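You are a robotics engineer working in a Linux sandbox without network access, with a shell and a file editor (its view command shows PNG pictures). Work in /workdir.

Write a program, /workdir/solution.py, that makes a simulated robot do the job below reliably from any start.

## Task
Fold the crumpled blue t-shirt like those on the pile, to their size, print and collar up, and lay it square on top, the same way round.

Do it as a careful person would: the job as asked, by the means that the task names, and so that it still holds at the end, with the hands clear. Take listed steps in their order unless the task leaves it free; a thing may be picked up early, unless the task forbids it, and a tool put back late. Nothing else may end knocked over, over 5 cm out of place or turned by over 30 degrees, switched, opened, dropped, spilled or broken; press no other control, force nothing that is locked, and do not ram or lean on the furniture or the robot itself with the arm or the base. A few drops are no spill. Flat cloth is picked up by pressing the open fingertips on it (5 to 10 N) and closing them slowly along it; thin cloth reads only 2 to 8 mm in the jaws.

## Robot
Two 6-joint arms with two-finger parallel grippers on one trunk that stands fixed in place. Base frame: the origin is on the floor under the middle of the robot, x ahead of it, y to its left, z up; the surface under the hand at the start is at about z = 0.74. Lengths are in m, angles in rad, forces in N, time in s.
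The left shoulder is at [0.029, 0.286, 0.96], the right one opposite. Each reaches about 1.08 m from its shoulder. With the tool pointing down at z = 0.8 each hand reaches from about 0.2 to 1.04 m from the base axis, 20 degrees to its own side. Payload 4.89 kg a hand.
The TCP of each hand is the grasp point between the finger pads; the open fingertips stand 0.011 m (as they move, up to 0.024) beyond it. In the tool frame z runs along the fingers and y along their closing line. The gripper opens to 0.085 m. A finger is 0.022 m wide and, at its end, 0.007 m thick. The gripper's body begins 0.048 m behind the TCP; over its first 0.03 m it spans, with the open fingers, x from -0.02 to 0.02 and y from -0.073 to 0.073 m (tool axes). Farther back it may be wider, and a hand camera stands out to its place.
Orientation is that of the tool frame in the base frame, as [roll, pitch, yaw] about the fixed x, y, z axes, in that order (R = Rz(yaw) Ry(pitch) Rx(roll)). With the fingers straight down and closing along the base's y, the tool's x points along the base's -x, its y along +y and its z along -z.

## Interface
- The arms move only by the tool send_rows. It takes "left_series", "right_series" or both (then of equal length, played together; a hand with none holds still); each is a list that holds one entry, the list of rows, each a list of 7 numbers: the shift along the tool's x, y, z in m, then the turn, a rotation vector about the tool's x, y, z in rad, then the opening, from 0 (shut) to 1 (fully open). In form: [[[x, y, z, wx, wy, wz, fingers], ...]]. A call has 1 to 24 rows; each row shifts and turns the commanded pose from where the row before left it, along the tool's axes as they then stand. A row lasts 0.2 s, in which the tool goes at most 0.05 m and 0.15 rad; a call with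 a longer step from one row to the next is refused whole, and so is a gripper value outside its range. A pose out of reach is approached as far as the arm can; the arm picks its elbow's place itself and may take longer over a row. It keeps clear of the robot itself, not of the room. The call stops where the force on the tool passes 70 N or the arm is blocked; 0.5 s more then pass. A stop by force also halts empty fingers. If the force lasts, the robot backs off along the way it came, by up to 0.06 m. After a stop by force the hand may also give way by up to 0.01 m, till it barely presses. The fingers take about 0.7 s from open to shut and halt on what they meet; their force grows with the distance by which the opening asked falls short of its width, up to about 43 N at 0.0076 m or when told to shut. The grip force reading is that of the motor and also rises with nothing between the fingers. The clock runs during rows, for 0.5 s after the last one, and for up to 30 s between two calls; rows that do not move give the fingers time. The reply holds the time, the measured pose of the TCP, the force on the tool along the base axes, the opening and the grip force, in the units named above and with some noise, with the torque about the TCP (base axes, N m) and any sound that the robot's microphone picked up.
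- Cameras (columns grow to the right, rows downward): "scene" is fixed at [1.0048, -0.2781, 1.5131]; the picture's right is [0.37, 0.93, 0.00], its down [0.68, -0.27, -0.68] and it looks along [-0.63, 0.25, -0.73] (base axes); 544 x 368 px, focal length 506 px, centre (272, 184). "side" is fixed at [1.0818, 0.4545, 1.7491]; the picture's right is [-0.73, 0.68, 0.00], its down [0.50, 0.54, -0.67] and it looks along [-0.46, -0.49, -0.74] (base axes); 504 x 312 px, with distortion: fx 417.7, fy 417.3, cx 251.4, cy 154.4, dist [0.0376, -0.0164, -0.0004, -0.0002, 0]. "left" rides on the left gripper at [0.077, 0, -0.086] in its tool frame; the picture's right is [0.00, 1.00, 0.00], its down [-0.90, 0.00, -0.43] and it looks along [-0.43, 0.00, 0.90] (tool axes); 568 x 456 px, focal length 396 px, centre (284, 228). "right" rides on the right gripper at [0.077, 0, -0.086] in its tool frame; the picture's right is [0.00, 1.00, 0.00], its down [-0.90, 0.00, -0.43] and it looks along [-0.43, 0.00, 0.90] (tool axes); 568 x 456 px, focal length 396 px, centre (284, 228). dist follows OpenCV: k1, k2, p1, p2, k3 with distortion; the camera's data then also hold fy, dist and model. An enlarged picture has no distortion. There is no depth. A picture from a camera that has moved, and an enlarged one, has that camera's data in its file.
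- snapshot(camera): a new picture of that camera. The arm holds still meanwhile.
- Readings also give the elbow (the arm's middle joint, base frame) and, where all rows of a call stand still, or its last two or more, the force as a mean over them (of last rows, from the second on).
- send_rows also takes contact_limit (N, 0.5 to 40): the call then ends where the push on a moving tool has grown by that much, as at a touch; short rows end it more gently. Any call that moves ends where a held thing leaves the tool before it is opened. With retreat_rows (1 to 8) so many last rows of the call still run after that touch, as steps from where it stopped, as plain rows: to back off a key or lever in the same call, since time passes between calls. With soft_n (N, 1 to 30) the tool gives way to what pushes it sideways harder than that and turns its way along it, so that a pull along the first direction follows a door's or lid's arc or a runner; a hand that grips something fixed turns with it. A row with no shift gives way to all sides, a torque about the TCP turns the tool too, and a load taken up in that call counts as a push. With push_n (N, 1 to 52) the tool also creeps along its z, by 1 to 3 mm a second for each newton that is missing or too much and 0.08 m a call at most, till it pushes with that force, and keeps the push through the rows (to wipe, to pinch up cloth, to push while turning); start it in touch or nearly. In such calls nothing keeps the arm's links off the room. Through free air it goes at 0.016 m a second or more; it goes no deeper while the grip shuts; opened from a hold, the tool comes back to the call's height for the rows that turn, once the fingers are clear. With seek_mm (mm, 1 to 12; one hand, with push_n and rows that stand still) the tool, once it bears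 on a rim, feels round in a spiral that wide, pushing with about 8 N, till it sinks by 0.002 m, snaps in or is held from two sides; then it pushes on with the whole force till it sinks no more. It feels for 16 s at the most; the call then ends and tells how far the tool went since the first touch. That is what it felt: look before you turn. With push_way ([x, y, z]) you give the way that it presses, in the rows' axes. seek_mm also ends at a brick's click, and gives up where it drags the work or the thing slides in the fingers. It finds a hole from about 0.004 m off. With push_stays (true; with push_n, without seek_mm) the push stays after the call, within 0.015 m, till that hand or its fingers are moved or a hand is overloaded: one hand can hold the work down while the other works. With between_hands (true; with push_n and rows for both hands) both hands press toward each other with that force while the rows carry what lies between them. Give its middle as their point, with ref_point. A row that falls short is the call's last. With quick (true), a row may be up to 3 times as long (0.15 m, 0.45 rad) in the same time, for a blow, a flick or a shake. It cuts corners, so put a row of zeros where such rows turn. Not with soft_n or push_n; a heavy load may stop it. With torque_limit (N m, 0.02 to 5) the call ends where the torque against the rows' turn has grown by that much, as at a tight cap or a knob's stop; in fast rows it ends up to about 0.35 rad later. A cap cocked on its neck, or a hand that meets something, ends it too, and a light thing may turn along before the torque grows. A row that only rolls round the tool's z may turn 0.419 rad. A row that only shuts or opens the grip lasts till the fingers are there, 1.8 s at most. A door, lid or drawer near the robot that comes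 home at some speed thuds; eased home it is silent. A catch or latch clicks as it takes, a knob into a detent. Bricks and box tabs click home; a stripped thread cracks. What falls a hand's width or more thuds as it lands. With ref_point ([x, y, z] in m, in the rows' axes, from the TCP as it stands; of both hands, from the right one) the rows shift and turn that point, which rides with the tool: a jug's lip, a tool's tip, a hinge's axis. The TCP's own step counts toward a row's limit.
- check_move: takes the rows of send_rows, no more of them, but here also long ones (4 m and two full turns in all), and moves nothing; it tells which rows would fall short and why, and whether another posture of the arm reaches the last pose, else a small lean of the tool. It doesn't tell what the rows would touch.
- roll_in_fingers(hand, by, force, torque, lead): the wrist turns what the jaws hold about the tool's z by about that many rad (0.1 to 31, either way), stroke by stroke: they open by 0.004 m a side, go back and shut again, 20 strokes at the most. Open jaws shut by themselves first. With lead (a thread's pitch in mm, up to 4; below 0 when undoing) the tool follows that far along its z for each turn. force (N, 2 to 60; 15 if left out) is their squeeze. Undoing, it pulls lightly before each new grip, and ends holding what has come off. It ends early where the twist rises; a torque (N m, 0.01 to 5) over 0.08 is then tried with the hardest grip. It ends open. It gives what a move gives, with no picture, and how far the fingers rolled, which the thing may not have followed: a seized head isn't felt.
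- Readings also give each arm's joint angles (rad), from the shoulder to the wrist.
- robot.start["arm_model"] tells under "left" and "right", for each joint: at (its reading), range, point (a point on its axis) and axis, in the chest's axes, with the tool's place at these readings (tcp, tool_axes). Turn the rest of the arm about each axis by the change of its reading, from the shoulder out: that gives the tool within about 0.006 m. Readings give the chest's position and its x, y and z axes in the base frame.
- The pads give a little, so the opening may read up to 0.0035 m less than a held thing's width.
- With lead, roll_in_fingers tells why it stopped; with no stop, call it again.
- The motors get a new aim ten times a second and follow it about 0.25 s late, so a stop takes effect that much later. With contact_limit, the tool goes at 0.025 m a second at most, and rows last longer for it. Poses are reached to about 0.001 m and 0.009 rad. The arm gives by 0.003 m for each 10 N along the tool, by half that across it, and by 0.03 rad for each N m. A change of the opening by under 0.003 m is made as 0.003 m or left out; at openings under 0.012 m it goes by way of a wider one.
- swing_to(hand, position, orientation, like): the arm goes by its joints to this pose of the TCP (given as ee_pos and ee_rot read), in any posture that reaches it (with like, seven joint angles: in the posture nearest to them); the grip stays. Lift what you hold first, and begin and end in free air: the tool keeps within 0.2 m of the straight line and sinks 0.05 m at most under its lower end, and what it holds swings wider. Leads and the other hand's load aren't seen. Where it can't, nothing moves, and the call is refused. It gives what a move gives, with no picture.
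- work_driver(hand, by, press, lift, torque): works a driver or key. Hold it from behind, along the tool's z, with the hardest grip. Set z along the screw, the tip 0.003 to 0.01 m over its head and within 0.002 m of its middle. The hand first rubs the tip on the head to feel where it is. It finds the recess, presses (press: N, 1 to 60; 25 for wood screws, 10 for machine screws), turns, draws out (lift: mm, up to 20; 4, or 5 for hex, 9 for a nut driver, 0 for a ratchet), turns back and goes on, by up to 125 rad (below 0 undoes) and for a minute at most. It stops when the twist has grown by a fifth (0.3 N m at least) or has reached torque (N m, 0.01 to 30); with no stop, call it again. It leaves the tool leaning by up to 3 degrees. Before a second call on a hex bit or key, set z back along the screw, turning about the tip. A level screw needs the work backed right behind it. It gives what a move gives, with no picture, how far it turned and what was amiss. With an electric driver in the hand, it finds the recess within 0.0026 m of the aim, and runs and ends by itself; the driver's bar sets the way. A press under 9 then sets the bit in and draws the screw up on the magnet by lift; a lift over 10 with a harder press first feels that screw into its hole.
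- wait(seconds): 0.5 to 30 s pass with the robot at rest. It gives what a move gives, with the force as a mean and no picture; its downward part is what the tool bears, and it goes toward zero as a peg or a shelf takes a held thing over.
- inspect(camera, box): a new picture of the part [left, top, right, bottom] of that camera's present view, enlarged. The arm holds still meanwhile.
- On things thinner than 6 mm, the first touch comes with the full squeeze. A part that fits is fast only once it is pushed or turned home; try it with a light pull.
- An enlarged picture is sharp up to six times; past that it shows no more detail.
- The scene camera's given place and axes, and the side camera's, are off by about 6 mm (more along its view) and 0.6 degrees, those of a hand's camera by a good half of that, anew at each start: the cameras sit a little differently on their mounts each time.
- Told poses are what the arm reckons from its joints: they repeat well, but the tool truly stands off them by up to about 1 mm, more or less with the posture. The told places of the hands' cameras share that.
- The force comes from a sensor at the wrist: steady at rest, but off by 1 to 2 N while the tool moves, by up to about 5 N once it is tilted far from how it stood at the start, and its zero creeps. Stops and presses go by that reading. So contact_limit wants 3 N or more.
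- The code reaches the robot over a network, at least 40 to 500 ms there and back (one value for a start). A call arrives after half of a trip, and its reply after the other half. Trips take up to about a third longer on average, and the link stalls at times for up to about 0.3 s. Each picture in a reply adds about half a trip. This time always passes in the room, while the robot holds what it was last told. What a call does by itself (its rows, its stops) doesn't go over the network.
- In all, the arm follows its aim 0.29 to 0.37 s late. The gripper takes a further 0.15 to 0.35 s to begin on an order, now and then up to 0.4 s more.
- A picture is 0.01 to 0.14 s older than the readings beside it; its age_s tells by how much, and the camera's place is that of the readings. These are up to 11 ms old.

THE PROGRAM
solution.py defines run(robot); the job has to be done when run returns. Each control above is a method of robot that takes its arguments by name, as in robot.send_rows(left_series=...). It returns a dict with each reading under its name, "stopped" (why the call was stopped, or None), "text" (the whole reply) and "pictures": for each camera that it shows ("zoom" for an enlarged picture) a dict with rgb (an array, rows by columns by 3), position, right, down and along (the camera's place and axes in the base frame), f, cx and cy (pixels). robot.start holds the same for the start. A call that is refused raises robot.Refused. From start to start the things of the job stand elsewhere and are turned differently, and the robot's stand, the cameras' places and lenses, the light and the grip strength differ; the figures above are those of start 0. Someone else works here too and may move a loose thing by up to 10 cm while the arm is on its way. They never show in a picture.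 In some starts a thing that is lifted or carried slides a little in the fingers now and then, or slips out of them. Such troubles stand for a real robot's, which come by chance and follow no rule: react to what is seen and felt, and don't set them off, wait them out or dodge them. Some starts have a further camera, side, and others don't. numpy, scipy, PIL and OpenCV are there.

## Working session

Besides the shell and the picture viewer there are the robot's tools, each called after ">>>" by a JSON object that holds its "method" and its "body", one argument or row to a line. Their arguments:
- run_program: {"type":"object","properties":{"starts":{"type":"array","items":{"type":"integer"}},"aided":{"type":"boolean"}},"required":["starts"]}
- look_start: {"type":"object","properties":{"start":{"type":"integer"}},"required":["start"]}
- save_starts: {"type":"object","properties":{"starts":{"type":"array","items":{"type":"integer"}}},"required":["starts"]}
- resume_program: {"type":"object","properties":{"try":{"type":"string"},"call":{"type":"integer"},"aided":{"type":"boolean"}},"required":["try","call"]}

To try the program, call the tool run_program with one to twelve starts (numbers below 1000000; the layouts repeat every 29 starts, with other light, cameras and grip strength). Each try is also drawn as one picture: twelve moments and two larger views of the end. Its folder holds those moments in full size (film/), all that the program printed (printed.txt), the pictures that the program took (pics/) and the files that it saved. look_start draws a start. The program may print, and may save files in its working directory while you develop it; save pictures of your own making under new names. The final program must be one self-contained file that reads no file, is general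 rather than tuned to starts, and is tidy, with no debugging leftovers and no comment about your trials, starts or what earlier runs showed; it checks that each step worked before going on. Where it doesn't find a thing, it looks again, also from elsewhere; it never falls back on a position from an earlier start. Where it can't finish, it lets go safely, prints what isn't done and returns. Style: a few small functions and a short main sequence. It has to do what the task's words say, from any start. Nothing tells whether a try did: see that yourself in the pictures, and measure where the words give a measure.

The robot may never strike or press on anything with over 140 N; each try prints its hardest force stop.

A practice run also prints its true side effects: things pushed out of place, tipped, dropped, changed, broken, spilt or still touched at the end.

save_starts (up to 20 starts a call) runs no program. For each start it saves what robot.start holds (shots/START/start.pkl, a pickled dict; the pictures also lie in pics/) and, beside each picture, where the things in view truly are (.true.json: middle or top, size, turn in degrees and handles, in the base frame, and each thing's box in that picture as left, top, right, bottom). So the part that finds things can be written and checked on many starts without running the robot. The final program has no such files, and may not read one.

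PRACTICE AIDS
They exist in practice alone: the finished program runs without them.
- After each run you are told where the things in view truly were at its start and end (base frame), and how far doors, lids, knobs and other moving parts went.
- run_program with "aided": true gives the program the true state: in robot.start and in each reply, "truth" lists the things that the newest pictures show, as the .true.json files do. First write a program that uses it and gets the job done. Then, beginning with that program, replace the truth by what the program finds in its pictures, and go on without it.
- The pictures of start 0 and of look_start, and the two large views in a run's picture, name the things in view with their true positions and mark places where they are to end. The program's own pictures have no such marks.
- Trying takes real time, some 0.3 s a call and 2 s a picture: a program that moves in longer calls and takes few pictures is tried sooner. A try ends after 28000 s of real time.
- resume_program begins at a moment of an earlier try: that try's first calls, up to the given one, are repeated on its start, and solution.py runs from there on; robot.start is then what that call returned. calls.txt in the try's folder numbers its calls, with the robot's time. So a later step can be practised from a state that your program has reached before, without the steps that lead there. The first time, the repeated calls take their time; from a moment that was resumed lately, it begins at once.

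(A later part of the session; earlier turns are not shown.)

```bash
cd /workdir && sed -n 420,720p src/main.py
```

```text
    error = (turned - straight) / (np.exp(1j * turn) - 1) / np.exp(1j * desk.site.yaw)
    note('aim', error.real, error.imag)  #dev
    if abs(error) < 0.02:
        arms.aim_error[hand] += (error.real, error.imag)


def corner(outline, direction, bite=0.025, favour=0):
    """The pick that far inside the outline's farthest point in that direction."""
    tip = outline[np.argmax(outline @ direction + favour)]
    out = tip - GRID[filled(outline) & (norm(GRID - tip) < 0.05)].mean(0)
    return Pick(tip - bite * out / norm(out), out / norm(out))


def rim(outline, xy, out, bite=BITE):
    """The pick that far inside the place where a line from that spot leaves the outline."""
    along, across = Frame(xy, out).local(outline)
    require(np.any(abs(across) < 0.006), "the shirt's edge is not where it should be")
    return Pick(xy + (along[abs(across) < 0.006].max() - bite) * out, out)


def hem_corner(outline, frame, hand):
    """The pick at the hem's corner on that hand's side, with the shirt's side edge between the fingers."""
    tip = Frame(*corner(outline, frame.u + 0.8 * SIDE[hand] * frame.v, 0))
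    end, out = (tip.u - SIDE[hand] * tip.v) / np.sqrt(2), (tip.u + SIDE[hand] * tip.v) / np.sqrt(2)
    return rim(outline, tip.origin - 0.018 * end, out)


def sleeve_end(outline, frame, hand):
    return rim(outline, frame.at(-0.12, 0), SIDE[hand] * frame.v)


# ---------------------------------------------------------------- handling cloth

def shutting_along(way, near):
    """The yaw, nearest the given one, at which the fingers shut along that way."""
    return near + (np.arctan2(way[1], way[0]) - near) % np.pi - np.pi / 2


def straddle(arms, desk, hand, pick, gap):
    """The aim with one fingertip over the pick, and the other that far out from it, over free table."""
    xy, out = pick
    arm = Frame(xy, xy - arms.shoulder[hand][:2])
    if arms.reach(hand, xy) > 0.9:
        out = arm.v * np.sign(arm.v @ out)
    free = morph(desk.top, cv2.MORPH_ERODE, 0.01) & ~covered(desk.pile, 0.018)
    for turn in (0, 0.5, -0.5, 1, -1):
        way = Frame((0, 0), out).at(np.cos(turn), np.sin(turn))
        if lookup(free, np.array([xy, xy + gap * way])).all():
            if turn: note('turned', turn)  #dev
            return Aim(xy + gap / 2 * way, TABLE + 0.06, shutting_along(way, arm.yaw - 0.3 * SIDE[hand]), gap)
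    raise Setback("the shirt lies too near the pile or the table's edge")


def pinch(arms, desk, picks, gap=0.042, tilt=0.0):
    """Presses one fingertip on the cloth (hand: Pick), and sweeps the edge in to it with the other.

    On many layers, a tilt keeps the sweeping fingertip down on the table."""
    aims, rows = {}, {}
    for h, pick in picks.items():
        aim = straddle(arms, desk, h, pick, gap)
        inward = np.sign((aim.xy - pick.xy) @ [np.sin(aim.yaw), -np.cos(aim.yaw)])
        aims[h] = aim._replace(tilt=-inward * tilt)
        rows[h] = [[0, float(step * inward * gap / 6), step * tilt * gap / 4, 0, 0, 0, share * gap / OPEN]
                   for step, share in [(0, 1)] * (5 if tilt else 3) + [(1, 0.67), (1, 0.33), (1, 0), (0, 0)]]
    arms.travel(aims, {h: aim._replace(z=TABLE + 0.008 + 0.025 * tilt) for h, aim in aims.items()})
    try:
        arms.send(rows, push_n=7)
    except Stopped:
        arms.grip(picks, 0)
    snap(arms, picks)  #dev
    note('gaps', [arms.state[h + '_finger_gap'] * 1000 for h in picks])  #dev
    if not all(arms.holds(h) for h in picks):
        arms.grip(picks, gap)
        raise Missed("the fingers missed the cloth")


def catch(arms, desk, hand, pick):
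    """Shuts the fingers just clear of the table, on an edge that stands up; tells whether they hold it."""
    aim = straddle(arms, desk, hand, Pick(pick.xy - 0.018 * pick.out, pick.out), 0.068)
    arms.travel({hand: aim}, {hand: aim._replace(z=TABLE + 0.004)})
    snap(arms, [hand])  #dev
    arms.send({hand: [[0] * 6 + [share * aim.gap / OPEN] for share in (0.8, 0.6, 0.4, 0.2, 0, 0, 0)]})
    snap(arms, [hand])  #dev
    note('catch', arms.state[hand + '_finger_gap'] * 1000)  #dev
    if not arms.holds(hand):
        arms.grip([hand], 0.042)
    return arms.holds(hand)


def retried(step):
    """After a miss, the step begins again with a fresh look."""
    def again(*args):
        for _ in range(2):
            try:
                return step(*args)
            except Missed as miss:
                print(miss)
                note('MISS')  #dev
        return step(*args)
    return again


def release(arms, ways):
    """Lets go, and tips the pinched ends over in those directions as the fingers rise."""
    arms.grip(ways, 0.028)
    places = {h: arms.place(h) for h in ways}
    arms.move({h: Aim(xy + 0.04 * ways[h], z + 0.006, yaw) for h, (xy, z, yaw, *_) in places.items()}, speed=0.1)


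def abreast(frame, along, span, z, square=False):
    """Aims side by side; square turns the fingers to shut along the frame."""
    return {h: Aim(frame.at(along, SIDE[h] * span / 2), z, frame.yaw - SIDE[h] * np.pi / 2 if square else None)
            for h in HANDS}


def stretch(arms, site, along, z, span, step):
    """Lifts the cloth and parts the hands till it is taut between them; gives that span."""
    arms.travel(abreast(site, along, span, z))
    slack = np.inf
    while True:
        arms.move(abreast(site, along, span, z), rest=2)
        pull = np.subtract(arms.state["right_mean force"], arms.state["left_mean force"])[:2] @ site.v
        slack = min(slack, pull)
        note('stretch', span, pull)  #dev
        if pull > slack + 2.5:
            return span
        span += step
        require(span < 0.65, "the shirt does not come taut")


def lay(arms, site, start, end, span, hang):
    """Brushes the hanging cloth down on the table between those places along the site, and lets go."""
    way = np.sign(end - start)
    arms.move(abreast(site, start, span, TABLE + hang + 0.03),
              abreast(site, start + 0.05 * way, span, TABLE + hang - 0.05),
              abreast(site, end - 0.08 * way, span, TABLE + 0.06),
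              abreast(site, end, span - 0.008, TABLE + 0.012))
    release(arms, {h: SIDE[h] * site.v for h in HANDS})


def fold_over(arms, ends, height, way, tug=0):
    """Carries the pinched spots over to their ends (hand: spot) in arcs, and lets go.

    The arcs end beyond that by the tug, which draws the flap straight."""
    stops = []
    for share in np.linspace(0, 1, 9)[1:]:
        stops.append({})
        for h, end in ends.items():
            xy, _, yaw, *_ = arms.place(h)
            turn = shutting_along(way, yaw) - yaw
            stops[-1][h] = Aim(xy + (end + tug - xy) * (1 - np.cos(np.pi * share)) / 2,
                               TABLE + height * share + 0.42 * norm(end - xy) * np.sin(np.pi * share),
                               yaw + share * turn * (abs(turn) < 0.9))
    arms.move(*stops, {h: stops[-1][h]._replace(xy=end) for h, end in ends.items()}, speed=0.16)
    release(arms, {h: way for h in ends})


def slide(arms, desk, xy):
    """Pushes the pile along its own axes to that spot, with both fingertips of a free hand low at its side."""
    pile, middle = desk.pile, desk.pile.frame.origin
    hand = min((h for h in HANDS if arms.gap[h]), key=lambda h: arms.reach(h, middle))
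    desk.home = middle if desk.home is None else desk.home
    for axis, size in ((pile.frame.u, pile.length), (pile.frame.v, pile.width)):
        distance = (xy - middle) @ axis
        if abs(distance) > 0.005:
            way = np.sign(distance) * axis
            yaw = pile.frame.yaw + np.pi / 2 * (way @ pile.frame.v)
            start, end = middle - (size / 2 + 0.05) * way, middle + (abs(distance) - size / 2) * way
            arms.travel({hand: Aim(start, TABLE + 0.16, yaw, OPEN)}, {hand: Aim(start, TABLE - 0.004, yaw)})
            arms.move({hand: Aim(end, TABLE - 0.004, yaw)}, {hand: Aim(end - 0.03 * way, TABLE + 0.01, yaw)},
                      {hand: Aim(end - 0.03 * way, TABLE + 0.16, yaw)}, speed=0.1)
            middle = middle + distance * axis
            desk.pile = pile._replace(frame=Frame(middle, pile.frame.u))


# ---------------------------------------------------------------- spreading

@retried
def pick_tip(arms, desk, xy):
    """Pinches an outstanding tip on the left, and gives the hand.

    A shirt spread face up comes down turned over if a hand takes it on the other hand's side."""
    outline, face_up = find_shirt(arms, desk, xy)
    middle = GRID[filled(outline)].mean(0)
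    hands, side = HANDS, 1
    if face_up and area(outline) > OPEN_AREA:
        hands, side = [nearer(arms, middle)], -SIDE[nearer(arms, middle)]
    free = morph(desk.top, cv2.MORPH_ERODE, 0.016) & ~covered(desk.pile, 0.05)
    handy = lookup(free, outline) & (np.min([arms.reach(h, outline) for h in hands], 0) < 1.02)
    outward = outline - middle
    tip = corner(outline, outward[np.argmax(norm(outward) + 0.4 * side * outward @ desk.site.v + handy)], favour=handy)
    show('heap', outline.mean(0), [outline], [tip.xy])  #dev
    hand = min(hands, key=lambda h: max(arms.reach(h, tip.xy), 0.95))
    pinch(arms, desk, {hand: tip})
    return hand


def make_room(arms, desk, hand):
    """Slides the pile to its berth, while that hand holds the shirt up out of the way."""
    if norm(desk.berth - desk.pile.frame.origin) > 0.03:
        arms.move({hand: arms.place(hand)._replace(z=TABLE + 0.25)}, {hand: Aim(arms.place(hand).xy, TABLE + 0.62)})
        slide(arms, desk, desk.berth)
        arms.travel({OTHER[hand]: arms.parked(OTHER[hand])})


def trail(arms, site, hand):
    """Lets the shirt hang from the hand, then draws it out so that its lowest corner lies on the table."""
    foot = site.at(-0.08, -SIDE[hand] * 0.1)
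    arms.move({hand: arms.place(hand)._replace(z=max(arms.place(hand).z, TABLE + 0.25))})
    arms.travel({hand: Aim(foot, TABLE + 0.6)})
    arms.move({hand: Aim(foot + 0.03 * SIDE[hand] * site.v, TABLE + 0.53)},
              {hand: Aim(site.at(-0.03, SIDE[hand] * 0.25), TABLE + 0.3)})
    return foot


@retried
def pick_tail(arms, desk, hand, foot):
    """Pinches the end of the trail with that hand; gives its distance from the other hand."""
    held = arms.place(OTHER[hand])
    view = see(picture_of(arms, hand, foot + 0.05 * SIDE[hand] * desk.site.v, 1.12))
    patches = outlines(view.cloth & desk.top & ~covered(desk.pile, 0.012) & (norm(GRID - foot) < 0.35))
    require(patches, "the shirt's lowest corner is not in view")
    tip = corner(patches[0], foot - held.xy, 0.022)
    require(norm(tip.xy - held.xy) > 0.2, "the shirt does not hang loose")
    show('tail', foot, [patches[0]], [tip.xy])  #dev
    pinch(arms, desk, {hand: tip})
    return np.hypot(norm(tip.xy - held.xy), held.z - TABLE)


def lay_by_ends(arms, desk, hand, swaps):
    """A shirt hung by a cuff or a hem corner has the corner opposite, or the other cuff, lowest.

    A swap gives up the first grip, which may be neither, for the lowest corner."""
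    for turn in range(3):
        foot = trail(arms, desk.site, hand)
        span = pick_tail(arms, desk, OTHER[hand], foot)
        if turn >= swaps:
            span = stretch(arms, desk.site, 0.08, TABLE + 0.39, span - 0.02, 0.024)
            if span > 0.46:
                return lay(arms, desk.site, 0.2, -0.19, span - 0.02, 0.35)
        arms.travel(abreast(desk.site, 0.0, 0.3, TABLE + 0.3))
        arms.grip([hand], 0.04)
        arms.move({hand: Aim(desk.site.at(-0.11, SIDE[hand] * 0.3), TABLE + 0.3)})
        hand = OTHER[hand]
    raise Setback("no two opposite corners were found")


def far_hem(outline, site):
    """Picks at the corners of the hem, if that lies straight along the far side."""
    ends = [outline[np.argmax(outline @ (site.u + 0.8 * SIDE[h] * site.v))] for h in HANDS]
    if 0.27 < norm(ends[0] - ends[1]) < 0.37:
        hem = Frame(np.mean(ends, 0), np.array([[0, 1], [-1, 0]]) @ (ends[0] - ends[1]))
        along, across = hem.local(outline)
        body = lookup(filled(outline), hem.at(*np.mgrid[-0.15:-0.025:0.01, -0.12:0.12:0.01]))
        note('hem?', along.max(), body.mean(), np.degrees(hem.yaw - site.yaw), np.ptp(across[along > -0.12]))  #dev
        if along.max() < 0.025 and body.mean() > 0.95 and np.ptp(across[along > -0.12]) < 0.39:
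            return {h: hem_corner(outline, hem, h) for h in HANDS}


def triangle_picks(outline, site):
    """Picks for a shirt that lies folded slantwise with its peak ahead.

    The shorter side from the peak to the base is the hem if it is straight; else the cuffs are picked."""
    outward = {h: SIDE[h] * site.v - 0.5 * site.u for h in HANDS}
    hand = min(HANDS, key=lambda h: norm(corner(outline, outward[h]).xy - corner(outline, site.u).xy))
    end, peak = (corner(outline, way, 0).xy for way in (outward[hand], site.u))
    require(norm(peak - end) > 0.2, "the shirt is still bunched up")
    along, across = Frame(end, peak - end).local(outline)
    bulges = [(SIDE[hand] * across[abs(along - a) < 0.004]).max() for a in np.arange(0.06, norm(peak - end) - 0.02, 0.01)]
    note('slant', norm(peak - end), min(bulges), max(bulges))  #dev
    if 0.3 < norm(peak - end) < 0.36 and np.abs(bulges).max() < 0.02:
        return {hand: corner(outline, outward[hand]), OTHER[hand]: corner(outline, site.u)}
    return max(({h: corner(outline, outward[h]), OTHER[h]: corner(outline, site.u - 0.9 * SIDE[h] * site.v)} for h in HANDS),
               key=lambda picks: apart(picks) + max(pick.xy @ site.u for pick in picks.values()))


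def apart(picks):
    return norm(picks["left"].xy - picks["right"].xy)


def lay_by_picks(arms, desk, aside, picks):
    """What proves as wide as the hem is laid away from the robot on the site; anything wider, toward it and aside.

    Gives the place that it was laid on."""
    site = desk.site
    pinch(arms, desk, picks)
    if apart(picks) < 0.37:
        span = stretch(arms, site, -0.15, TABLE + 0.5, apart(picks) - 0.025, 0.012)
    else:
        span = stretch(arms, aside, 0.1, TABLE + 0.4, apart(picks) - 0.05, 0.024)
    if span < 0.37:
        lay(arms, site, max(-0.33, 0.28 - site.origin[0]), 0.218, span - 0.006, 0.45)
        return site
    lay(arms, aside, 0.22, -0.19, span - 0.02, 0.36)
    return aside


def body_frame(outline, frame, start, end):
    """The middle of the shirt with u along its two straight sides, and its length and width."""
    lines = [edge_line(outline, frame, side, start, end) for side in (1, -1)]
    frame = Frame((lines[0].origin + lines[1].origin) / 2, lines[0].u + lines[1].u)
```

```bash
cd /workdir && sed -n 720,1011p src/main.py
```

```text
    frame = Frame((lines[0].origin + lines[1].origin) / 2, lines[0].u + lines[1].u)
    along, across = frame.local(outline)
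    hem = np.median(along[(abs(across) < 0.07) & (along > along.mean())])
    width = np.subtract(*(frame.local(line.at((start + end) / 2, 0))[1] for line in lines))
    note('body', width, hem - along.min(), np.degrees(lines[0].yaw), np.degrees(lines[1].yaw))  #dev
    return Frame(frame.at((hem + along.min()) / 2, 0), frame.u), hem - along.min(), width


def neck(outline, frame):
    """The middle between the collar's two tips."""
    along, across = frame.local(outline)
    tips = [outline[np.argmin(along + (abs(across - side * 0.055) > 0.04))] for side in (1, -1)]
    note('neck', frame.local(np.mean(tips, 0))[1], norm(tips[0] - tips[1]), (tips[0] - tips[1]) @ frame.u)  #dev
    return np.mean(tips, 0)


def flat_frame(outline, site):
    """The middle of the flat shirt, with u from its neck to its hem."""
    along = site.local(outline)[0]
    body, length, _ = body_frame(outline, box(outline[along > along.max() - 0.24], site.u)[0], -0.1, 0.08)
    hem = Frame(body.at(length / 2, 0), body.at(length / 2, 0) - neck(outline, body))
    return Frame(hem.at(-0.23, 0), hem.u)


def edge_line(outline, frame, side, start, end):
    """The straight line through that side of the outline between two places along the frame."""
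    along, across = frame.local(outline)
    edge = (along > start) & (along < end) & (side * across > 0)
    require(edge.sum() > 20, "the shirt has no straight side")
    slope, offset = np.polyfit(along[edge], across[edge], 1)
    return Frame(frame.at(0, offset), frame.u + slope * frame.v)


def lies_flat(outline, site):
    """Whether the outline is a flat shirt's: it lacks none of the body, and has nothing beyond."""
    if np.ptp(site.local(outline)[0]) < 0.43:
        return False
    frame = flat_frame(outline, site)
    cloth, shirt = filled(outline), filled(frame.at(*SHIRT.T))
    body = morph(shirt, cv2.MORPH_ERODE, 0.012) & (abs(frame.local(GRID)[1]) < 0.155)
    lacking, beyond = body & ~cloth, cloth & ~morph(shirt, cv2.MORPH_DILATE, 0.03)
    note('misfit', lacking.sum() * CELL ** 2 * 1e4, beyond.sum() * CELL ** 2 * 1e4)  #dev
    show('flat', site.origin, [outline, frame.at(*SHIRT.T)])  #dev
    return max(lacking.sum(), beyond.sum()) * CELL ** 2 < 0.0006


def spread(arms, desk, xy, swaps):
    """Lays the shirt flat and face down, with its collar toward the robot."""
    hand = pick_tip(arms, desk, xy)
    make_room(arms, desk, hand)
    place = aside = plan_aside(desk)
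    note('aside', aside.origin - desk.site.origin, aside.yaw)  #dev
    lay_by_ends(arms, replace(desk, site=aside), hand, swaps)
    for rounds_left in range(5, -1, -1):
        outline, face_up = find_shirt(arms, replace(desk, site=place))
        hem = far_hem(outline, place)
        if hem and place is desk.site and lies_flat(outline, place):
            return require(not face_up, "the shirt lies face up")
        require(rounds_left > (0 if hem else 3), "the shirt does not lie flat")
        picks = hem or triangle_picks(outline, place)
        show('hem' if hem else 'triangle', place.origin, [outline], [p.xy for p in picks.values()])  #dev
        with suppress(Missed):
            place = lay_by_picks(arms, desk, aside, picks)


# ---------------------------------------------------------------- folding

@retried
def fold_sleeve(arms, desk, hand, crease):
    """The sleeve ends a little toward the collar: a taut side edge leaves the hem's corner lying flat."""
    outline, _ = find_shirt(arms, desk)
    pick = sleeve_end(outline, crease, hand)
    along, across = crease.local(pick.xy)
    end = crease.at(along - 0.015, SIDE[hand] * 0.008 - across)
    show('side', desk.site.origin, [outline, crease.at(np.array([-0.3, 0.3]), np.zeros(2))], [pick.xy, end])  #dev
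    pinch(arms, desk, {hand: pick})
    fold_over(arms, {hand: end}, 0.022, -SIDE[hand] * crease.v)


@retried
def fold_hem(arms, desk, hand, crease, flat):
    """The hem's corner, which the sleeve may have drawn up or over, goes to the mirror of its flat place."""
    outline, _ = find_shirt(arms, desk)
    pick = hem_corner(outline, crease, hand)
    along, across = crease.local(hem_corner(flat, crease, hand).xy)
    end = crease.at(along - 0.003, SIDE[hand] * 0.003 - across)
    beyond = SIDE[hand] * crease.local(pick.xy)[1] + BITE
    note('hem out', beyond)  #dev
    show('side', desk.site.origin, [outline, crease.at(np.array([-0.3, 0.3]), np.zeros(2))], [pick.xy, end])  #dev
    if beyond > 0.008:
        if beyond > 0.05 or not catch(arms, desk, hand, pick):
            pinch(arms, desk, {hand: pick})
        fold_over(arms, {hand: end}, 0.014, -SIDE[hand] * crease.v, (0.012 if beyond > 0.05 else 0.024) * crease.u)


def fold_sides(arms, desk):
    calibrate(arms, desk)
    outline, _ = find_shirt(arms, desk)
    frame = flat_frame(outline, desk.site)
    note('flat at', frame.at(0.23, 0.172), frame.at(0.23, -0.172))  #dev
    for hand in ("right", "left"):
        crease = Frame(frame.at(0, SIDE[hand] * (desk.pile.width / 2 - 0.002)), frame.u)
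        fold_sleeve(arms, desk, hand, crease)
        fold_hem(arms, desk, hand, crease, outline)


@retried
def fold_in_half(arms, desk):
    """Lays the collar on the hem; gives the place of the packet."""
    outline, _ = find_shirt(arms, desk)
    strip, length, width = body_frame(outline, box(outline, desk.site.u)[0], -0.18, 0.08)
    collar = Frame(neck(outline, strip), strip.u)
    note('strip', length, width, np.ptp(strip.local(outline)[1]), area(outline) / length, np.degrees(strip.yaw))  #dev
    picks = {h: rim(outline, collar.at(0.06, SIDE[h] * 0.074), -strip.u, 0.032) for h in HANDS}
    along = np.mean([strip.local(pick.xy)[0] for pick in picks.values()])
    ends = {h: strip.at(0.002 - along, SIDE[h] * 0.075) for h in HANDS}
    show('strip', strip.origin, [corners_of(strip, length, desk.pile.width)], [p.xy for p in picks.values()] + list(ends.values()))  #dev
    require(length > 0.46 and abs(strip.local(collar.origin)[1]) < 0.014 and width > desk.pile.width - 0.023
            and np.ptp(strip.local(outline)[1]) < desk.pile.width + 0.02, "the sides are not folded straight")
    pinch(arms, desk, picks, 0.048, 0.1)
    fold_over(arms, ends, 0.026, strip.u)
    return strip.at(length / 4, 0)


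# ---------------------------------------------------------------- stacking

def find_packet(arms, desk, xy):
    """The outline and the measures of the folded shirt, seen by the camera that measures the pile."""
    view = see(picture_of(arms, nearer(arms, desk.pile.frame.origin), xy, 1.12), TABLE + 0.012)
    patches = outlines(view.cloth & desk.top & ~covered(desk.pile, 0.012))
    require(patches, "the folded shirt is not in view")
    frame, length, width = body_frame(patches[0], box(patches[0], desk.site.u)[0], -0.085, 0.07)
    along = frame.local(patches[0])[0]
    packet = Packet(Frame(frame.at((along.min() + along.max()) / 2, 0), frame.u), np.ptp(along), width, None, None)
    note('packet', packet.length, width, np.ptp(frame.local(patches[0])[1]), area(patches[0]) / packet.length / width)  #dev
    show('packet', frame.origin, [corners_of(*packet[:3])], half=0.2)  #dev
    require(neat(view, patches[0], desk.pile._replace(frame=packet.frame)), "the shirt is not folded neatly")
    return patches[0], packet


def neat(view, outline, pile):
    """Whether that outline is square and like the pile's, with the logo round, in the middle and toward the fold."""
    logos = outlines(view.logo & filled(outline))
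    if not logos:
        return False
    along, across = pile.frame.local(outline)
    edges = np.array([-along.min(), along.max(), -across.min(), across.max()]) - np.repeat([pile.length, pile.width], 2) / 2
    roundness = area(logos[0]) / np.pi / cv2.minEnclosingCircle(logos[0].astype(np.float32))[1] ** 2
    logo = pile.frame.local(GRID[filled(logos[0])].mean(0))
    fill = area(outline) / np.prod(box(outline, pile.frame.u)[1:])
    note('neat', edges, fill, roundness, area(logos[0]) * 1e4, logo)  #dev
    return (np.all(abs(edges) < [0.018, 0.024, 0.018, 0.018]) and fill > 0.84 and roundness > 0.8
            and logo[0] < -0.008 and abs(logo[1]) < 0.016)


def plan_stand(arms, desk, packet):
    """The nearest place for the pile at which both hands reach its far end, and pass each other's arm at its near end."""
    spots, cost = pile_spots(desk.pile, desk.top & ~covered(packet, 0.05), 0.01)
    axes = Frame((0, 0), desk.pile.frame.u)
    for hand in HANDS:
        far, near = (spots + axes.at(end, SIDE[hand] * 0.08) for end in (0.14, -0.1))
        cost += 10 * np.maximum(arms.reach(hand, far) - REACH, 0)
        cost += 10 * np.maximum(0.342 - (near - arms.shoulder[OTHER[hand]][:2]) @ (1, 0.8 * SIDE[hand]), 0)
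    return spots[np.argmin(cost)]


@retried
def carry(arms, desk, xy):
    """Lifts the packet by the ends of its fold, and brushes it down on the pile."""
    outline, (packet, length, width, *_) = find_packet(arms, desk, xy)
    pile, top, span = desk.pile.frame, desk.pile.top, width - 0.044
    fold = np.mean([packet.local(rim(outline, packet.at(0, side * span / 2), -packet.u, 0.032).xy)[0] for side in (1, -1)])
    pinch(arms, desk, {h: Pick(packet.at(fold, SIDE[h] * span / 2), -packet.u) for h in HANDS}, 0.052, 0.22)
    arms.move(abreast(packet, -0.07, span, TABLE + 0.12, True),
              abreast(packet, 0.0, span, top + length + 0.02, True),
              abreast(pile, 0.14, span, top + length + 0.02, True), speed=0.16, rest=2)
    cams(arms)  #dev
    arms.move(*(abreast(pile, along, span, top + height, True) for along, height in
                ((0.12, length - 0.03), (0.04, length - 0.08), (-0.06, 0.07), (fold + 0.001, 0.028))), speed=0.12)
    arms.grip(HANDS, 0.034)


def find_stack(arms, pile):
    """What shows of the pile with the shirt on it, and its outline."""
    picture = picture_of(arms, nearer(arms, pile.frame.origin), pile.frame.origin, 1.2, pile.frame.yaw)
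    view = see(picture, pile.top + 0.02)
    patches = outlines(view.cloth & covered(pile, 0.2))
    require(patches, "the pile is not in view")
    show('final', pile.frame.origin, [corners_of(*pile[:3])], half=0.2)  #dev
    cams(arms)  #dev
    return view, patches[0]


def slide_back(arms, desk, xy):
    """Pushes the pile back to that spot, till it is seen to be there."""
    with suppress(Setback):
        for _ in range(4):
            if xy is None or norm(desk.pile.frame.origin - xy) < 0.022:
                return
            slide(arms, desk, xy)
            frame, *sizes = box(find_stack(arms, desk.pile)[1], desk.pile.frame.u)
            if max(sizes) < 0.3:
                desk.pile = desk.pile._replace(frame=frame)
            note('back', desk.pile.frame.local(xy), np.degrees(desk.pile.frame.yaw))  #dev
    print("the pile is not quite back in its place")


def stack(arms, desk, xy):
    """Lays the packet on the pile. A pile beyond one hand's reach is slid nearer for that."""
    desk.pile = measure_pile(arms, desk.pile)
    berth, stand = desk.pile.frame.origin, plan_stand(arms, desk, find_packet(arms, desk, xy)[1])
    note('stand', desk.pile.frame.local(stand))  #dev
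    try:
        if norm(stand - berth) > 0.015:
            slide(arms, desk, stand)
            desk.pile = measure_pile(arms, desk.pile)
            note('slid', desk.pile.frame.local(stand))  #dev
        carry(arms, desk, xy)
        require(neat(*find_stack(arms, desk.pile), desk.pile), "the shirt does not lie square on the pile")
    except Setback:
        let_go(arms, desk.site)
        slide_back(arms, desk, berth)
        raise


def loosen(arms, desk, xy, top):
    """Lifts the folded shirt at that spot by its upper layers, so that it falls open, and trails it out on the site."""
    hand = nearer(arms, xy)
    aim = Aim(xy, top + 0.12, None, 0.06)
    arms.travel({hand: aim}, {hand: aim._replace(z=top + 0.02)})
    arms.send({hand: [[0] * 6 + [gap / OPEN] for gap in [0.06] * 8 + [0.04, 0.02, 0, 0]]}, push_n=6)
    note('loosen', arms.state[hand + '_finger_gap'] * 1000)  #dev
    require(arms.holds(hand), "the fingers missed the folded shirt")
    let_go(arms, desk.site)


def respread(arms, desk, shirt):
    """Spreads the shirt anew, from wherever a setback has left it."""
    if shirt is None:
        loosen(arms, desk, desk.pile.frame.origin, desk.pile.top)
    elif area(shirt) < FOLDED_AREA:
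        loosen(arms, desk, shirt.mean(0), TABLE)
    else:
        return spread(arms, desk, shirt.mean(0), swaps=area(shirt) < OPEN_AREA)
    spread(arms, desk, desk.site.origin, swaps=1)


def let_go(arms, site):
    """Trails whatever the hands hold out on the site, by the hand with the most in it, with the tail on the left."""
    shut = sorted((h for h in HANDS if not arms.gap[h]), key=lambda h: -arms.state[h + "_finger_gap"])
    with suppress(Setback):
        for hand in shut[1:]:
            arms.grip([hand], 0.04)
        for hand in filter(arms.holds, shut[:1]):
            held = arms.place(hand)
            arms.move({hand: Aim(held.xy + (site.origin - held.xy) * 0.15, max(held.z, TABLE + 0.4), held.yaw)})
            arms.travel({hand: Aim(site.at(-0.05, 0.1), TABLE + 0.55)}, {hand: Aim(site.at(-0.05, -0.15), TABLE + 0.06)})
    if shut:
        with suppress(Setback):
            arms.grip(shut, 0.04)


def clear_hands(arms):
    """Takes the hands up and to their sides, singly, in case one is in the other's way."""
    for hand in 2 * sorted(HANDS, key=lambda h: -SIDE[h] * arms.place(h).xy[1]):
        with suppress(Setback):
            here = arms.place(hand)
            arms.move({hand: here._replace(z=max(here.z, TABLE + 0.15))}, {hand: arms.parked(hand)})


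def run(robot):
    robot = Spy(robot)  #dev
    arms, desk = Arms(robot), None
    for attempt in range(ATTEMPTS):
        try:
            desk, shirt = survey(arms, desk)
            if attempt:
                respread(arms, desk, shirt)
            else:
                spread(arms, desk, shirt.mean(0), swaps=0)
            fold_sides(arms, desk)
            stack(arms, desk, fold_in_half(arms, desk))
            break
        except (Setback, ValueError) as trouble:    # the latter: an outline too odd to be measured
            print(trouble)
            note('SETBACK', repr(trouble))  #dev
            let_go(arms, desk and desk.site)
            clear_hands(arms)
    else:
        print("not done: the shirt does not lie neatly folded on the pile")
    if desk:
        slide_back(arms, desk, desk.home)
```

```bash
cd /workdir && cat src/v.py && cat src/vf.py && cat tools/build.py && cat tools/brief.sh && cat tools/t22.py && ls runs | tail -30 && cp src/main.py src/main_044.py
```

```text
VAR.update(snap=0); VARS=[dict(tilt=0.08),dict(tilt=0.14)]
ATTEMPTS=3
VAR.update(snap=0); VARS=[dict(fail='strip'),dict(fail='packet'),dict(fail='final')]
ATTEMPTS=5
_require=require
def require(c,t,kind=Setback):
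    key={'the sides are not folded straight':'strip','the shirt is not folded neatly':'packet','the shirt does not lie square on the pile':'final'}.get(str(t))
    if key and not c: VAR['fail']=None
    if key and VAR.get('fail')==key: VAR['fail']=None; note('FORCED'); c=False
    _require(c,t,kind)
import sys,re
src=open('/workdir/src/main.py').read()
if 'final' in sys.argv:
    src=''.join(l for l in src.splitlines(True) if '#dev' not in l)
else:
    src+='\n'+open('/workdir/tools/dev.py').read()
    for f in sys.argv[1:]: src+='\n'+open(f).read()
open('/workdir/solution.py','w').write(src)
compile(src,'solution.py','exec')
python tools/notes.py $1 | grep -v 'gaps\|stretch\|hem?\|cuffs\|neck\|body\|aim\|flat at\|>> pile' | sed 's/t=None >> //; s/t=[0-9.]* >> //' | cut -c1-200 | awk '/^==/{printf "\n%s",$0;next}{gsub(/^ +/,"");printf " | %s",$0}END{print ""}'
import sys;A=sys.argv[1:];sys.argv=sys.argv[:1]
exec(open('tools/t16.py').read())
def prof2(f):
    im=cv2.imread(f).astype(float)+4
    red=(im[...,2]>250)&(im[...,1]<10)
    im=cv2.inpaint(np.clip(im,0,255).astype(np.uint8),red.astype(np.uint8),1,cv2.INPAINT_TELEA).astype(float)
    w=np.log(im[...,2]/im[...,0]);w-=np.median(w[:12])
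    m=((w<-0.5)&(im[...,0]>45)).astype(np.uint8)
    c=max(cv2.findContours(m,cv2.RETR_EXTERNAL,cv2.CHAIN_APPROX_NONE)[0],key=cv2.contourArea)
    m=cv2.drawContours(m*0,[c],0,1,-1)
    pts=np.argwhere(red)[:,::-1].astype(np.float32)
    ctr,_,a=cv2.minAreaRect(pts);a=(a+45)%90-45
    M=cv2.getRotationMatrix2D(ctr,a,1)
    m=cv2.warpAffine(m*255,M,m.shape[::-1])>127
    out=[]
    for k in range(4):
        r=np.rot90(m,k);cols=np.where(r.sum(0)>60)[0];e=r[:,cols].argmax(0)
        out.append((int(np.percentile(e,50)-e.min()),int(np.percentile(e,25)-e.min())))
    return out,cv2.warpAffine(cv2.imread(f),M,m.shape[::-1])
ims=[]
for d in sorted(sum((glob.glob(f'runs/{b}_*') for b in A),[])):
    F=sorted(glob.glob(d+'/d*.png'))
    for p,f in zip(F,F[1:]):
        if 'packet' in p and 'final' in f:
            o,im=prof2(f);print(f[5:],'packet',prof2(p)[0][0],'final',o)
            im=cv2.resize(im[40:360,50:350],(270,288));cv2.putText(im,f[5:-10].replace('start','')+' %d,%d'%o[0],(3,14),0,0.5,(0,0,255),1);ims.append(im)
while len(ims)%7: ims.append(ims[0]*0)
cv2.imwrite('view/a.png',np.vstack([np.hstack(ims[i:i+7]) for i in range(0,len(ims),7)]))
037_start89
038_start101
038_start102
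038_start109
038_start117
038_start124
038_start130
038_start138
038_start146
038_start90
038_start92
038_start93
038_start95
039_start146
040_start146
041_start146
042_start146
043_start146
044_start147
044_start148
044_start149
044_start150
044_start151
044_start152
044_start153
044_start154
044_start155
044_start156
044_start157
044_start159
```

```bash
cd /workdir && cat runs/044_start151/log.txt | cut -c1-220 | tail -70; ls runs/044_start151 runs/044_start151/pics | head -120
```

```text
#345 t=None real=1/3944 snapshot  {'camera': 'left'}  
      note taken
>> hem out 0.057
#346 t=797.8 real=4/3948 send_rows [17]   L [0.9877, 0.1629, 0.7737] F[0.1, 0.0, 0.5] gap 0.042 0.1 | R [0.4502, -0.4202, 1.0741] F[0.2, 0.4, 0.1] gap 0.0279 0.0
#347 t=800.0 real=8/3956 send_rows [7] {'push_n': 7}  L [0.9845, 0.142, 0.768] F[-0.1, 1.3, 6.9] gap 0.0024 21.3
>> gaps [2.4]
#348 t=802.5 real=13/3969 send_rows [9]   L [1.0046, 0.0807, 0.7758] F[1.2, 0.0, 1.4] gap 0.0024 21.0
#349 t=804.1 real=6/3976 send_rows [1]   L [1.0044, 0.0809, 0.7765] F[0.8, -0.1, 1.1] gap 0.0284 0.0
#350 t=805.4 real=6/3982 send_rows [3]   L [1.0083, 0.0428, 0.7822] F[0.4, 0.4, 0.9] gap 0.0284 0.4
#351 t=809.4 real=9/3991 send_rows [16]   L [0.6094, 0.0264, 1.2939] F[0.1, -0.2, 0.1] gap 0.0851 0.0 | R [0.4504, -0.5569, 1.0743] F[0.4, 1.3, 0.1] gap 0.0279 0.0
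#352 t=None real=1/3992 snapshot  {'camera': 'left'}  
      note taken
>> body 0.201 0.468 6.79 13.22
>> neck 0.002 0.105 0.004
>> strip 0.468 0.201 0.217 0.188 10.005
#353 t=814.4 real=5/3997 send_rows [19]   L [0.5881, 0.0135, 0.7744] F[0.4, -0.5, 0.4] gap 0.048 0.0 | R [0.6061, -0.1364, 0.7726] F[-0.2, 1.7, 0.0] gap 0.0484 0.1
#354 t=817.5 real=19/4016 send_rows [9] {'push_n': 7}  L [0.6136, 0.0178, 0.7669] F[0.8, 0.9, 6.9] gap 0.0029 20.9 | R [0.6304, -0.132, 0.767] F[-0.5, 0.8, 7.5] gap 0.0033 21.1
>> gaps [2.9, 3.3]
#355 t=823.1 real=40/4056 send_rows [24]   L [0.9771, 0.0821, 0.7881] F[0.3, -0.5, 1.1] gap 0.0029 20.7 | R [1.0012, -0.0709, 0.7872] F[0.9, 1.3, 1.1] gap 0.0033 20.6
#356 t=824.7 real=9/4066 send_rows [1]   L [0.9771, 0.0821, 0.7876] F[0.4, 0.0, 0.7] gap 0.0275 0.0 | R [1.0011, -0.0709, 0.7865] F[1.6, 1.6, 1.0] gap 0.0279 0.0
#357 t=826.0 real=7/4073 send_rows [3]   L [1.0124, 0.091, 0.794] F[0.5, 0.2, 0.8] gap 0.0275 0.1 | R [1.0351, -0.0654, 0.7918] F[0.9, 1.1, 1.1] gap 0.0279 0.1
#358 t=831.4 real=8/4080 send_rows [22]   L [0.4494, 0.3481, 1.0729] F[0.5, -0.3, 0.2] gap 0.0275 0.0 | R [0.7859, -0.2729, 1.1446] F[0.9, 0.9, 0.3] gap 0.0851 0.1
#359 t=None real=1/4081 snapshot  {'camera': 'right'}  
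      note taken
#360 t=833.3 real=1/4083 send_rows [3]   L [0.4504, 0.3502, 1.074] F[-0.2, -0.3, 0.5] gap 0.0275 0.0 | R [0.7339, -0.381, 1.1437] F[1.0, 1.0, 0.3] gap 0.0851 0.1
#361 t=None real=1/4083 snapshot  {'camera': 'right'}  
      note taken
>> pile [0.848, -0.369] -26.565 0.234 0.209 0.775 [-0.038, 0.006]
#362 t=836.7 real=2/4086 send_rows [9]   L [0.4498, 0.5538, 1.0749] F[0.0, -0.3, 0.1] gap 0.0275 0.0 | R [0.7795, -0.0276, 1.1432] F[0.8, 1.0, 0.5] gap 0.0851 0.0
#363 t=None real=1/4086 snapshot  {'camera': 'right'}  
      note taken
>> body 0.204 0.228 7.084 6.757
>> packet 0.24 0.204 0.212 0.917
>> neat [0.003, 0.003, 0.002, 0.0] 0.888 0.909 53.32 [-0.047, 0.009]
>> stand [-0.2, -0.0]
#364 t=841.2 real=3/4089 send_rows [16]   L [0.4513, 0.3502, 1.0728] F[0.2, -0.5, 0.1] gap 0.0275 0.0 | R [0.9952, -0.4417, 0.759] F[0.7, 0.6, 0.2] gap 0.0851 0.1
#365 t=846.6 real=5/4094 send_rows [23]   R [0.8008, -0.3451, 0.9247] F[0.0, 1.2, -0.2] gap 0.0851 0.0
#366 t=848.9 real=2/4096 send_rows [8]   L [0.4497, 0.3972, 1.0742] F[0.0, -0.5, 0.1] gap 0.0275 0.2 | R [0.6095, -0.1834, 1.1439] F[0.7, 0.7, 0.3] gap 0.0851 0.1
#367 t=None real=1/4096 snapshot  {'camera': 'right'}  
      note taken
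#368 t=850.9 real=1/4098 send_rows [3]   L [0.4505, 0.3497, 1.0741] F[-0.4, 0.0, 0.2] gap 0.0275 0.1 | R [0.5562, -0.2897, 1.1443] F[0.3, 0.7, 0.2] gap 0.0851 0.0
#369 t=None real=1/4099 snapshot  {'camera': 'right'}  
      note taken
>> pile [0.658, -0.273] -26.565 0.231 0.208 0.777 [-0.038, 0.011]
>> slid [0.013, -0.0]
#370 t=854.2 real=2/4101 send_rows [8]   L [0.4498, 0.554, 1.0738] F[-0.2, -0.8, 0.2] gap 0.0275 0.1 | R [0.7812, -0.029, 1.1442] F[0.5, 0.6, 0.1] gap 0.0851 0.1
#371 t=None real=1/4102 snapshot  {'camera': 'right'}  
      note taken
>> body 0.204 0.227 6.878 6.621
>> packet 0.24 0.204 0.212 0.918
>> neat [0.004, 0.004, 0.004, 0.001] 0.886 0.904 53.6 [-0.047, 0.009]
#372 t=859.0 real=5/4107 send_rows [18]   L [0.8092, 0.0604, 0.7782] F[0.7, 0.1, 1.0] gap 0.0504 0.0 | R [0.8279, -0.0966, 0.7784] F[0.3, 1.1, 0.3] gap 0.0524 0.1
#373 t=862.7 real=28/4135 send_rows [9] {'push_n': 7}  L [0.8387, 0.0645, 0.7701] F[0.9, -0.1, 5.3] gap 0.0079 21.0 | R [0.8579, -0.0932, 0.7701] F[1.2, 0.8, 7.1] gap 0.0079 14.8
>> gaps [7.9, 7.9]
#374 t=868.3 real=48/4183 send_rows [24]   L [0.8096, -0.2535, 1.0603] F[-0.1, -1.5, 0.2] gap 0.0073 19.8 | R [0.7475, -0.4074, 1.0573] F[0.5, 2.2, 0.1] gap 0.0077 14.1
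#375 t=869.3 real=7/4190 send_rows [1]   L [0.8098, -0.2534, 1.0598] F[0.2, -1.3, 0.0] gap 0.0073 19.4 | R [0.7477, -0.4069, 1.0573] F[0.5, 1.8, 0.1] gap 0.0077 14.3
#376 t=873.0 real=37/4226 send_rows [15]   L [0.6213, -0.1658, 0.8291] F[0.4, -0.6, 0.2] gap 0.0073 18.8 | R [0.5491, -0.3068, 0.8292] F[0.8, 0.9, 0.6] gap 0.0077 14.4
#377 t=874.6 real=18/4244 send_rows [1]   L [0.6213, -0.1659, 0.8289] F[0.1, -0.5, 0.3] gap 0.0341 0.0 | R [0.5491, -0.3069, 0.8293] F[0.5, 1.0, 0.8] gap 0.0343 0.1
#378 t=878.9 real=14/4258 send_rows [17]   L [0.4512, 0.3618, 1.0746] F[0.1, -0.6, 0.2] gap 0.0341 0.1 | R [0.5462, -0.2188, 1.2238] F[0.0, 0.5, 0.3] gap 0.0851 0.0
#379 t=None real=1/4259 snapshot  {'camera': 'right'}  
      note taken
>> neat [0.003, 0.02, 0.008, 0.006] 0.845 0.864 52.36 [-0.042, 0.013]
#380 t=882.2 real=3/4261 send_rows [11]   L [0.4502, 0.3809, 1.0742] F[0.1, -0.1, 0.5] gap 0.0341 0.0 | R [0.509, -0.1996, 0.7606] F[0.3, 0.3, 0.1] gap 0.0851 0.0
#381 t=887.6 real=36/4297 send_rows [23]   R [0.7109, -0.2993, 0.9257] F[-0.1, 0.6, 0.6] gap 0.0851 0.1
#382 t=891.8 real=7/4304 send_rows [17]   L [0.4501, 0.3518, 1.0738] F[-0.2, -0.2, 0.4] gap 0.0341 0.0 | R [0.9091, -0.2274, 0.7596] F[-0.1, 0.1, 0.9] gap 0.0851 0.0
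#383 t=895.4 real=15/4318 send_rows [14]   R [0.895, -0.2594, 0.924] F[0.2, 0.1, -0.4] gap 0.0851 0.0
#384 t=898.7 real=4/4322 send_rows [13]   L [0.4501, 0.3504, 1.0739] F[0.2, -0.2, 0.2] gap 0.0341 0.0 | R [0.7237, -0.3228, 1.2244] F[0.4, 0.2, -0.1] gap 0.0851 0.0
#385 t=None real=1/4323 snapshot  {'camera': 'right'}  
      note taken
>> back [-0.01, 0.011] -27.051
runs/044_start151:
calls.txt
d01_pile.png
d02_heap.png
d03_tail.png
d04_triangle.png
d05_hem.png
d06_flat.png
d07_side.png
d08_side.png
d09_side.png
d10_side.png
d11_strip.png
d12_pile.png
d13_packet.png
d14_pile.png
d15_packet.png
d16_final.png
d17_final.png
d18_heap.png
d19_tail.png
d20_tail.png
d21_triangle.png
d22_flat.png
d23_side.png
d24_side.png
d25_side.png
d26_side.png
d27_strip.png
d28_pile.png
d29_packet.png
d30_pile.png
d31_heap.png
d32_tail.png
d33_tail.png
d34_triangle.png
d35_hem.png
d36_flat.png
d37_side.png
d38_side.png
d39_side.png
d40_side.png
d41_strip.png
d42_pile.png
d43_packet.png
d44_pile.png
d45_packet.png
d46_final.png
d47_final.png
film
film.png
log.txt
pics
printed.txt
solution.py

runs/044_start151/pics:
000_left.json
000_left.png
000_right.json
000_right.png
000_scene.json
000_scene.png
000_side.json
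000_side.png
002_left.json
002_left.png
003_right.json
003_right.png
006_right.json
006_right.png
008_right.json
008_right.png
011_right.json
011_right.png
020_right.json
020_right.png
037_left.json
037_left.png
056_left.json
056_left.png
075_left.json
075_left.png
077_left.json
077_left.png
080_left.json
080_left.png
082_left.json
082_left.png
084_left.json
084_left.png
093_left.json
093_left.png
102_left.json
102_left.png
110_left.json
110_left.png
119_left.json
119_left.png
127_right.json
127_right.png
129_right.json
129_right.png
132_right.json
132_right.png
137_right.json
137_right.png
139_right.json
139_right.png
141_right.json
141_right.png
151_right.json
151_right.png
156_right.json
156_right.png
162_left.json
162_left.png
163_right.json
163_right.png
166_left.json
```

```bash
cd /workdir && cat runs/044_start151/pics/379_right.json; echo; cat tools/dev.py
```

```text
import time as _time, pickle as _pickle
class Spy:
    """development wrapper: logs every call (and the truth when aided) to log.txt"""
    def __init__(s, robot):
        s._r=robot; s.start=robot.start; s.Refused=robot.Refused; s.f=open('log.txt','a'); s.n=0; s.truth=None; s.t0=_time.time()
        s._truth(robot.start)
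        p=np.r_[robot.start['left_ee_pos'],robot.start['right_ee_pos']]; DEV['layout']=int(round(p.sum()*1e4)); VAR.update(VARS[DEV['layout']%len(VARS)] if VARS else {}); s.log('>> layout',DEV['layout'],VAR)
    def _truth(s,r):
        for th in r.get('truth') or []:
            if th['name']=='blue t-shirt':
                s.truth=th; s.log('      truth own',th['own_corners'],'neck',th['neck'],'open',th['lies_open'],'top',th['top_z'],{k:v for k,v in th.items() if k not in('name','centre','corners','top_z','own_corners','lies_open','neck','box')})
    def log(s,*a): print(*a,file=s.f,flush=True)
    def __getattr__(s,name):
        fn=getattr(s._r,name)
        def call(**kw):
            t=_time.time(); r=fn(**kw); s.n+=1
            opt={k:v for k,v in kw.items() if not k.endswith('series')}
            hs=[h for h in('left','right') if h+'_series' in kw or kw.get('hand')==h]
            txt=' | '.join(f"{h[0].upper()} {r[h+'_ee_pos']} F{r[h+'_contact_force']} gap {r[h+'_finger_gap']} {r[h+'_grip_force']}" for h in hs if h+'_ee_pos' in r)
            n=[len(kw[h+'_series'][0]) for h in hs if h+'_series' in kw]
            s.log(f"#{s.n} t={r.get('t')} real={_time.time()-t:.0f}/{_time.time()-s.t0:.0f} {name} {n[:1] or ''} {opt or ''} {'STOP:'+str(r['stopped']) if r.get('stopped') else ''} {txt}")
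            extra=[l for l in r.get('text','').split('\n') if l and not l.startswith(('t:','left_','right_','chest','left joints','right joints'))]
            if extra: s.log('      note',' / '.join(extra)[:400])
            s._truth(r)
            return r
        return call
DEV={'n':0,'log':None}
def note(*a):
    with open('log.txt','a') as f: print('>>',*[np.round(x,3).tolist() if isinstance(x,(float,np.floating,np.ndarray,tuple,list)) else x for x in a],file=f)
def show(name,mid,lines=(),points=(),half=0.36):
    im=np.clip(DEV['ortho']*1.3,0,255).astype(np.uint8);k=1 if half>0.4 else 2
    im=cv2.resize(im,None,fx=k,fy=k,interpolation=cv2.INTER_CUBIC)
    px=lambda p:np.round(((np.asarray(p)-GRID[0,0])/CELL+0.5)*k-0.5).astype(np.int32)[...,::-1]
    for l,c in zip(lines,[(255,0,0),(0,200,0),(255,255,0),(255,0,255)]*3): cv2.polylines(im,[np.ascontiguousarray(px(l))],True,c,1)
    for p in points: cv2.circle(im,tuple(int(v) for v in px(p)),4,(255,255,255),1)
    c,r=px(mid);h=int(half/CELL*k);im=np.pad(im,((h,h),(h,h),(0,0)))[r:r+2*h,c:c+2*h][::-1,::-1]
    DEV['n']+=1;cv2.imwrite('d%02d_%s.png'%(DEV['n'],name),im[:,:,::-1])
def corners_of(F,l,w): return F.at(np.array([1,1,-1,-1])*l/2,np.array([1,-1,-1,1])*w/2)
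LAYOUT={0: [0.534, 0.173, 1.08, 0.696, -0.342, 1.041], 1: [0.587, 0.318, 1.092, 0.612, -0.133, 1.034], 2: [0.576, 0.308, 1.057, 0.555, -0.078, 1.005], 3: [0.44, 0.527, 1.061, 0.56, 0.022, 1.068], 4: [0.534, 0.172, 1.031, 0.675, -0.343, 1.071], 5: [0.618, 0.276, 1.106, 0.587, -0.2, 1.0], 6: [0.588, 0.188, 1.033, 0.689, -0.314, 1.04], 7: [0.577, 0.281, 1.003, 0.546, -0.297, 1.006], 8: [0.647, 0.321, 1.061, 0.523, -0.201, 1.074], 9: [0.544, 0.135, 1.008, 0.508, -0.36, 1.052], 10: [0.559, 0.487, 1.054, 0.558, -0.052, 1.008], 11: [0.534, 0.173, 1.005, 0.592, -0.275, 1.01], 12: [0.59, 0.414, 1.077, 0.578, -0.192, 1.085], 13: [0.524, 0.199, 1.032, 0.507, -0.24, 1.076], 14: [0.434, 0.565, 1.093, 0.618, -0.018, 1.008], 15: [0.674, 0.44, 1.082, 0.547, -0.124, 1.074], 16: [0.606, 0.18, 1.026, 0.603, -0.346, 1.094], 17: [0.554, 0.084, 1.036, 0.527, -0.497, 1.018], 18: [0.533, 0.171, 1.091, 0.62, -0.264, 1.088], 19: [0.557, 0.06, 1.037, 0.418, -0.499, 1.081], 20: [0.539, 0.153, 1.005, 0.552, -0.217, 1.031], 21: [0.55, 0.109, 1.081, 0.54, -0.298, 1.102], 22: [0.515, 0.359, 1.027, 0.55, -0.105, 1.074], 23: [0.573, 0.184, 1.009, 0.602, -0.41, 1.022], 24: [0.648, 0.263, 1.046, 0.537, -0.284, 1.072], 25: [0.538, 0.156, 1.076, 0.675, -0.242, 1.027], 26: [0.568, 0.257, 1.009, 0.562, -0.237, 1.042], 27: [0.56, 0.003, 1.061, 0.51, -0.571, 1.057], 28: [0.534, 0.389, 1.054, 0.55, -0.108, 1.035]}
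VAR={};VARS={}
def snap(arms,hands):
    if VAR.get('snap'):
        for h in hands: arms.robot.snapshot(camera=h)
def cams(arms):
    if VAR.get('snap'):
        for c in ('scene','side'):
            if c in arms.robot.start['pictures']: arms.robot.snapshot(camera=c)cat: runs/044_start151/pics/379_right.json: No such file or directory
```

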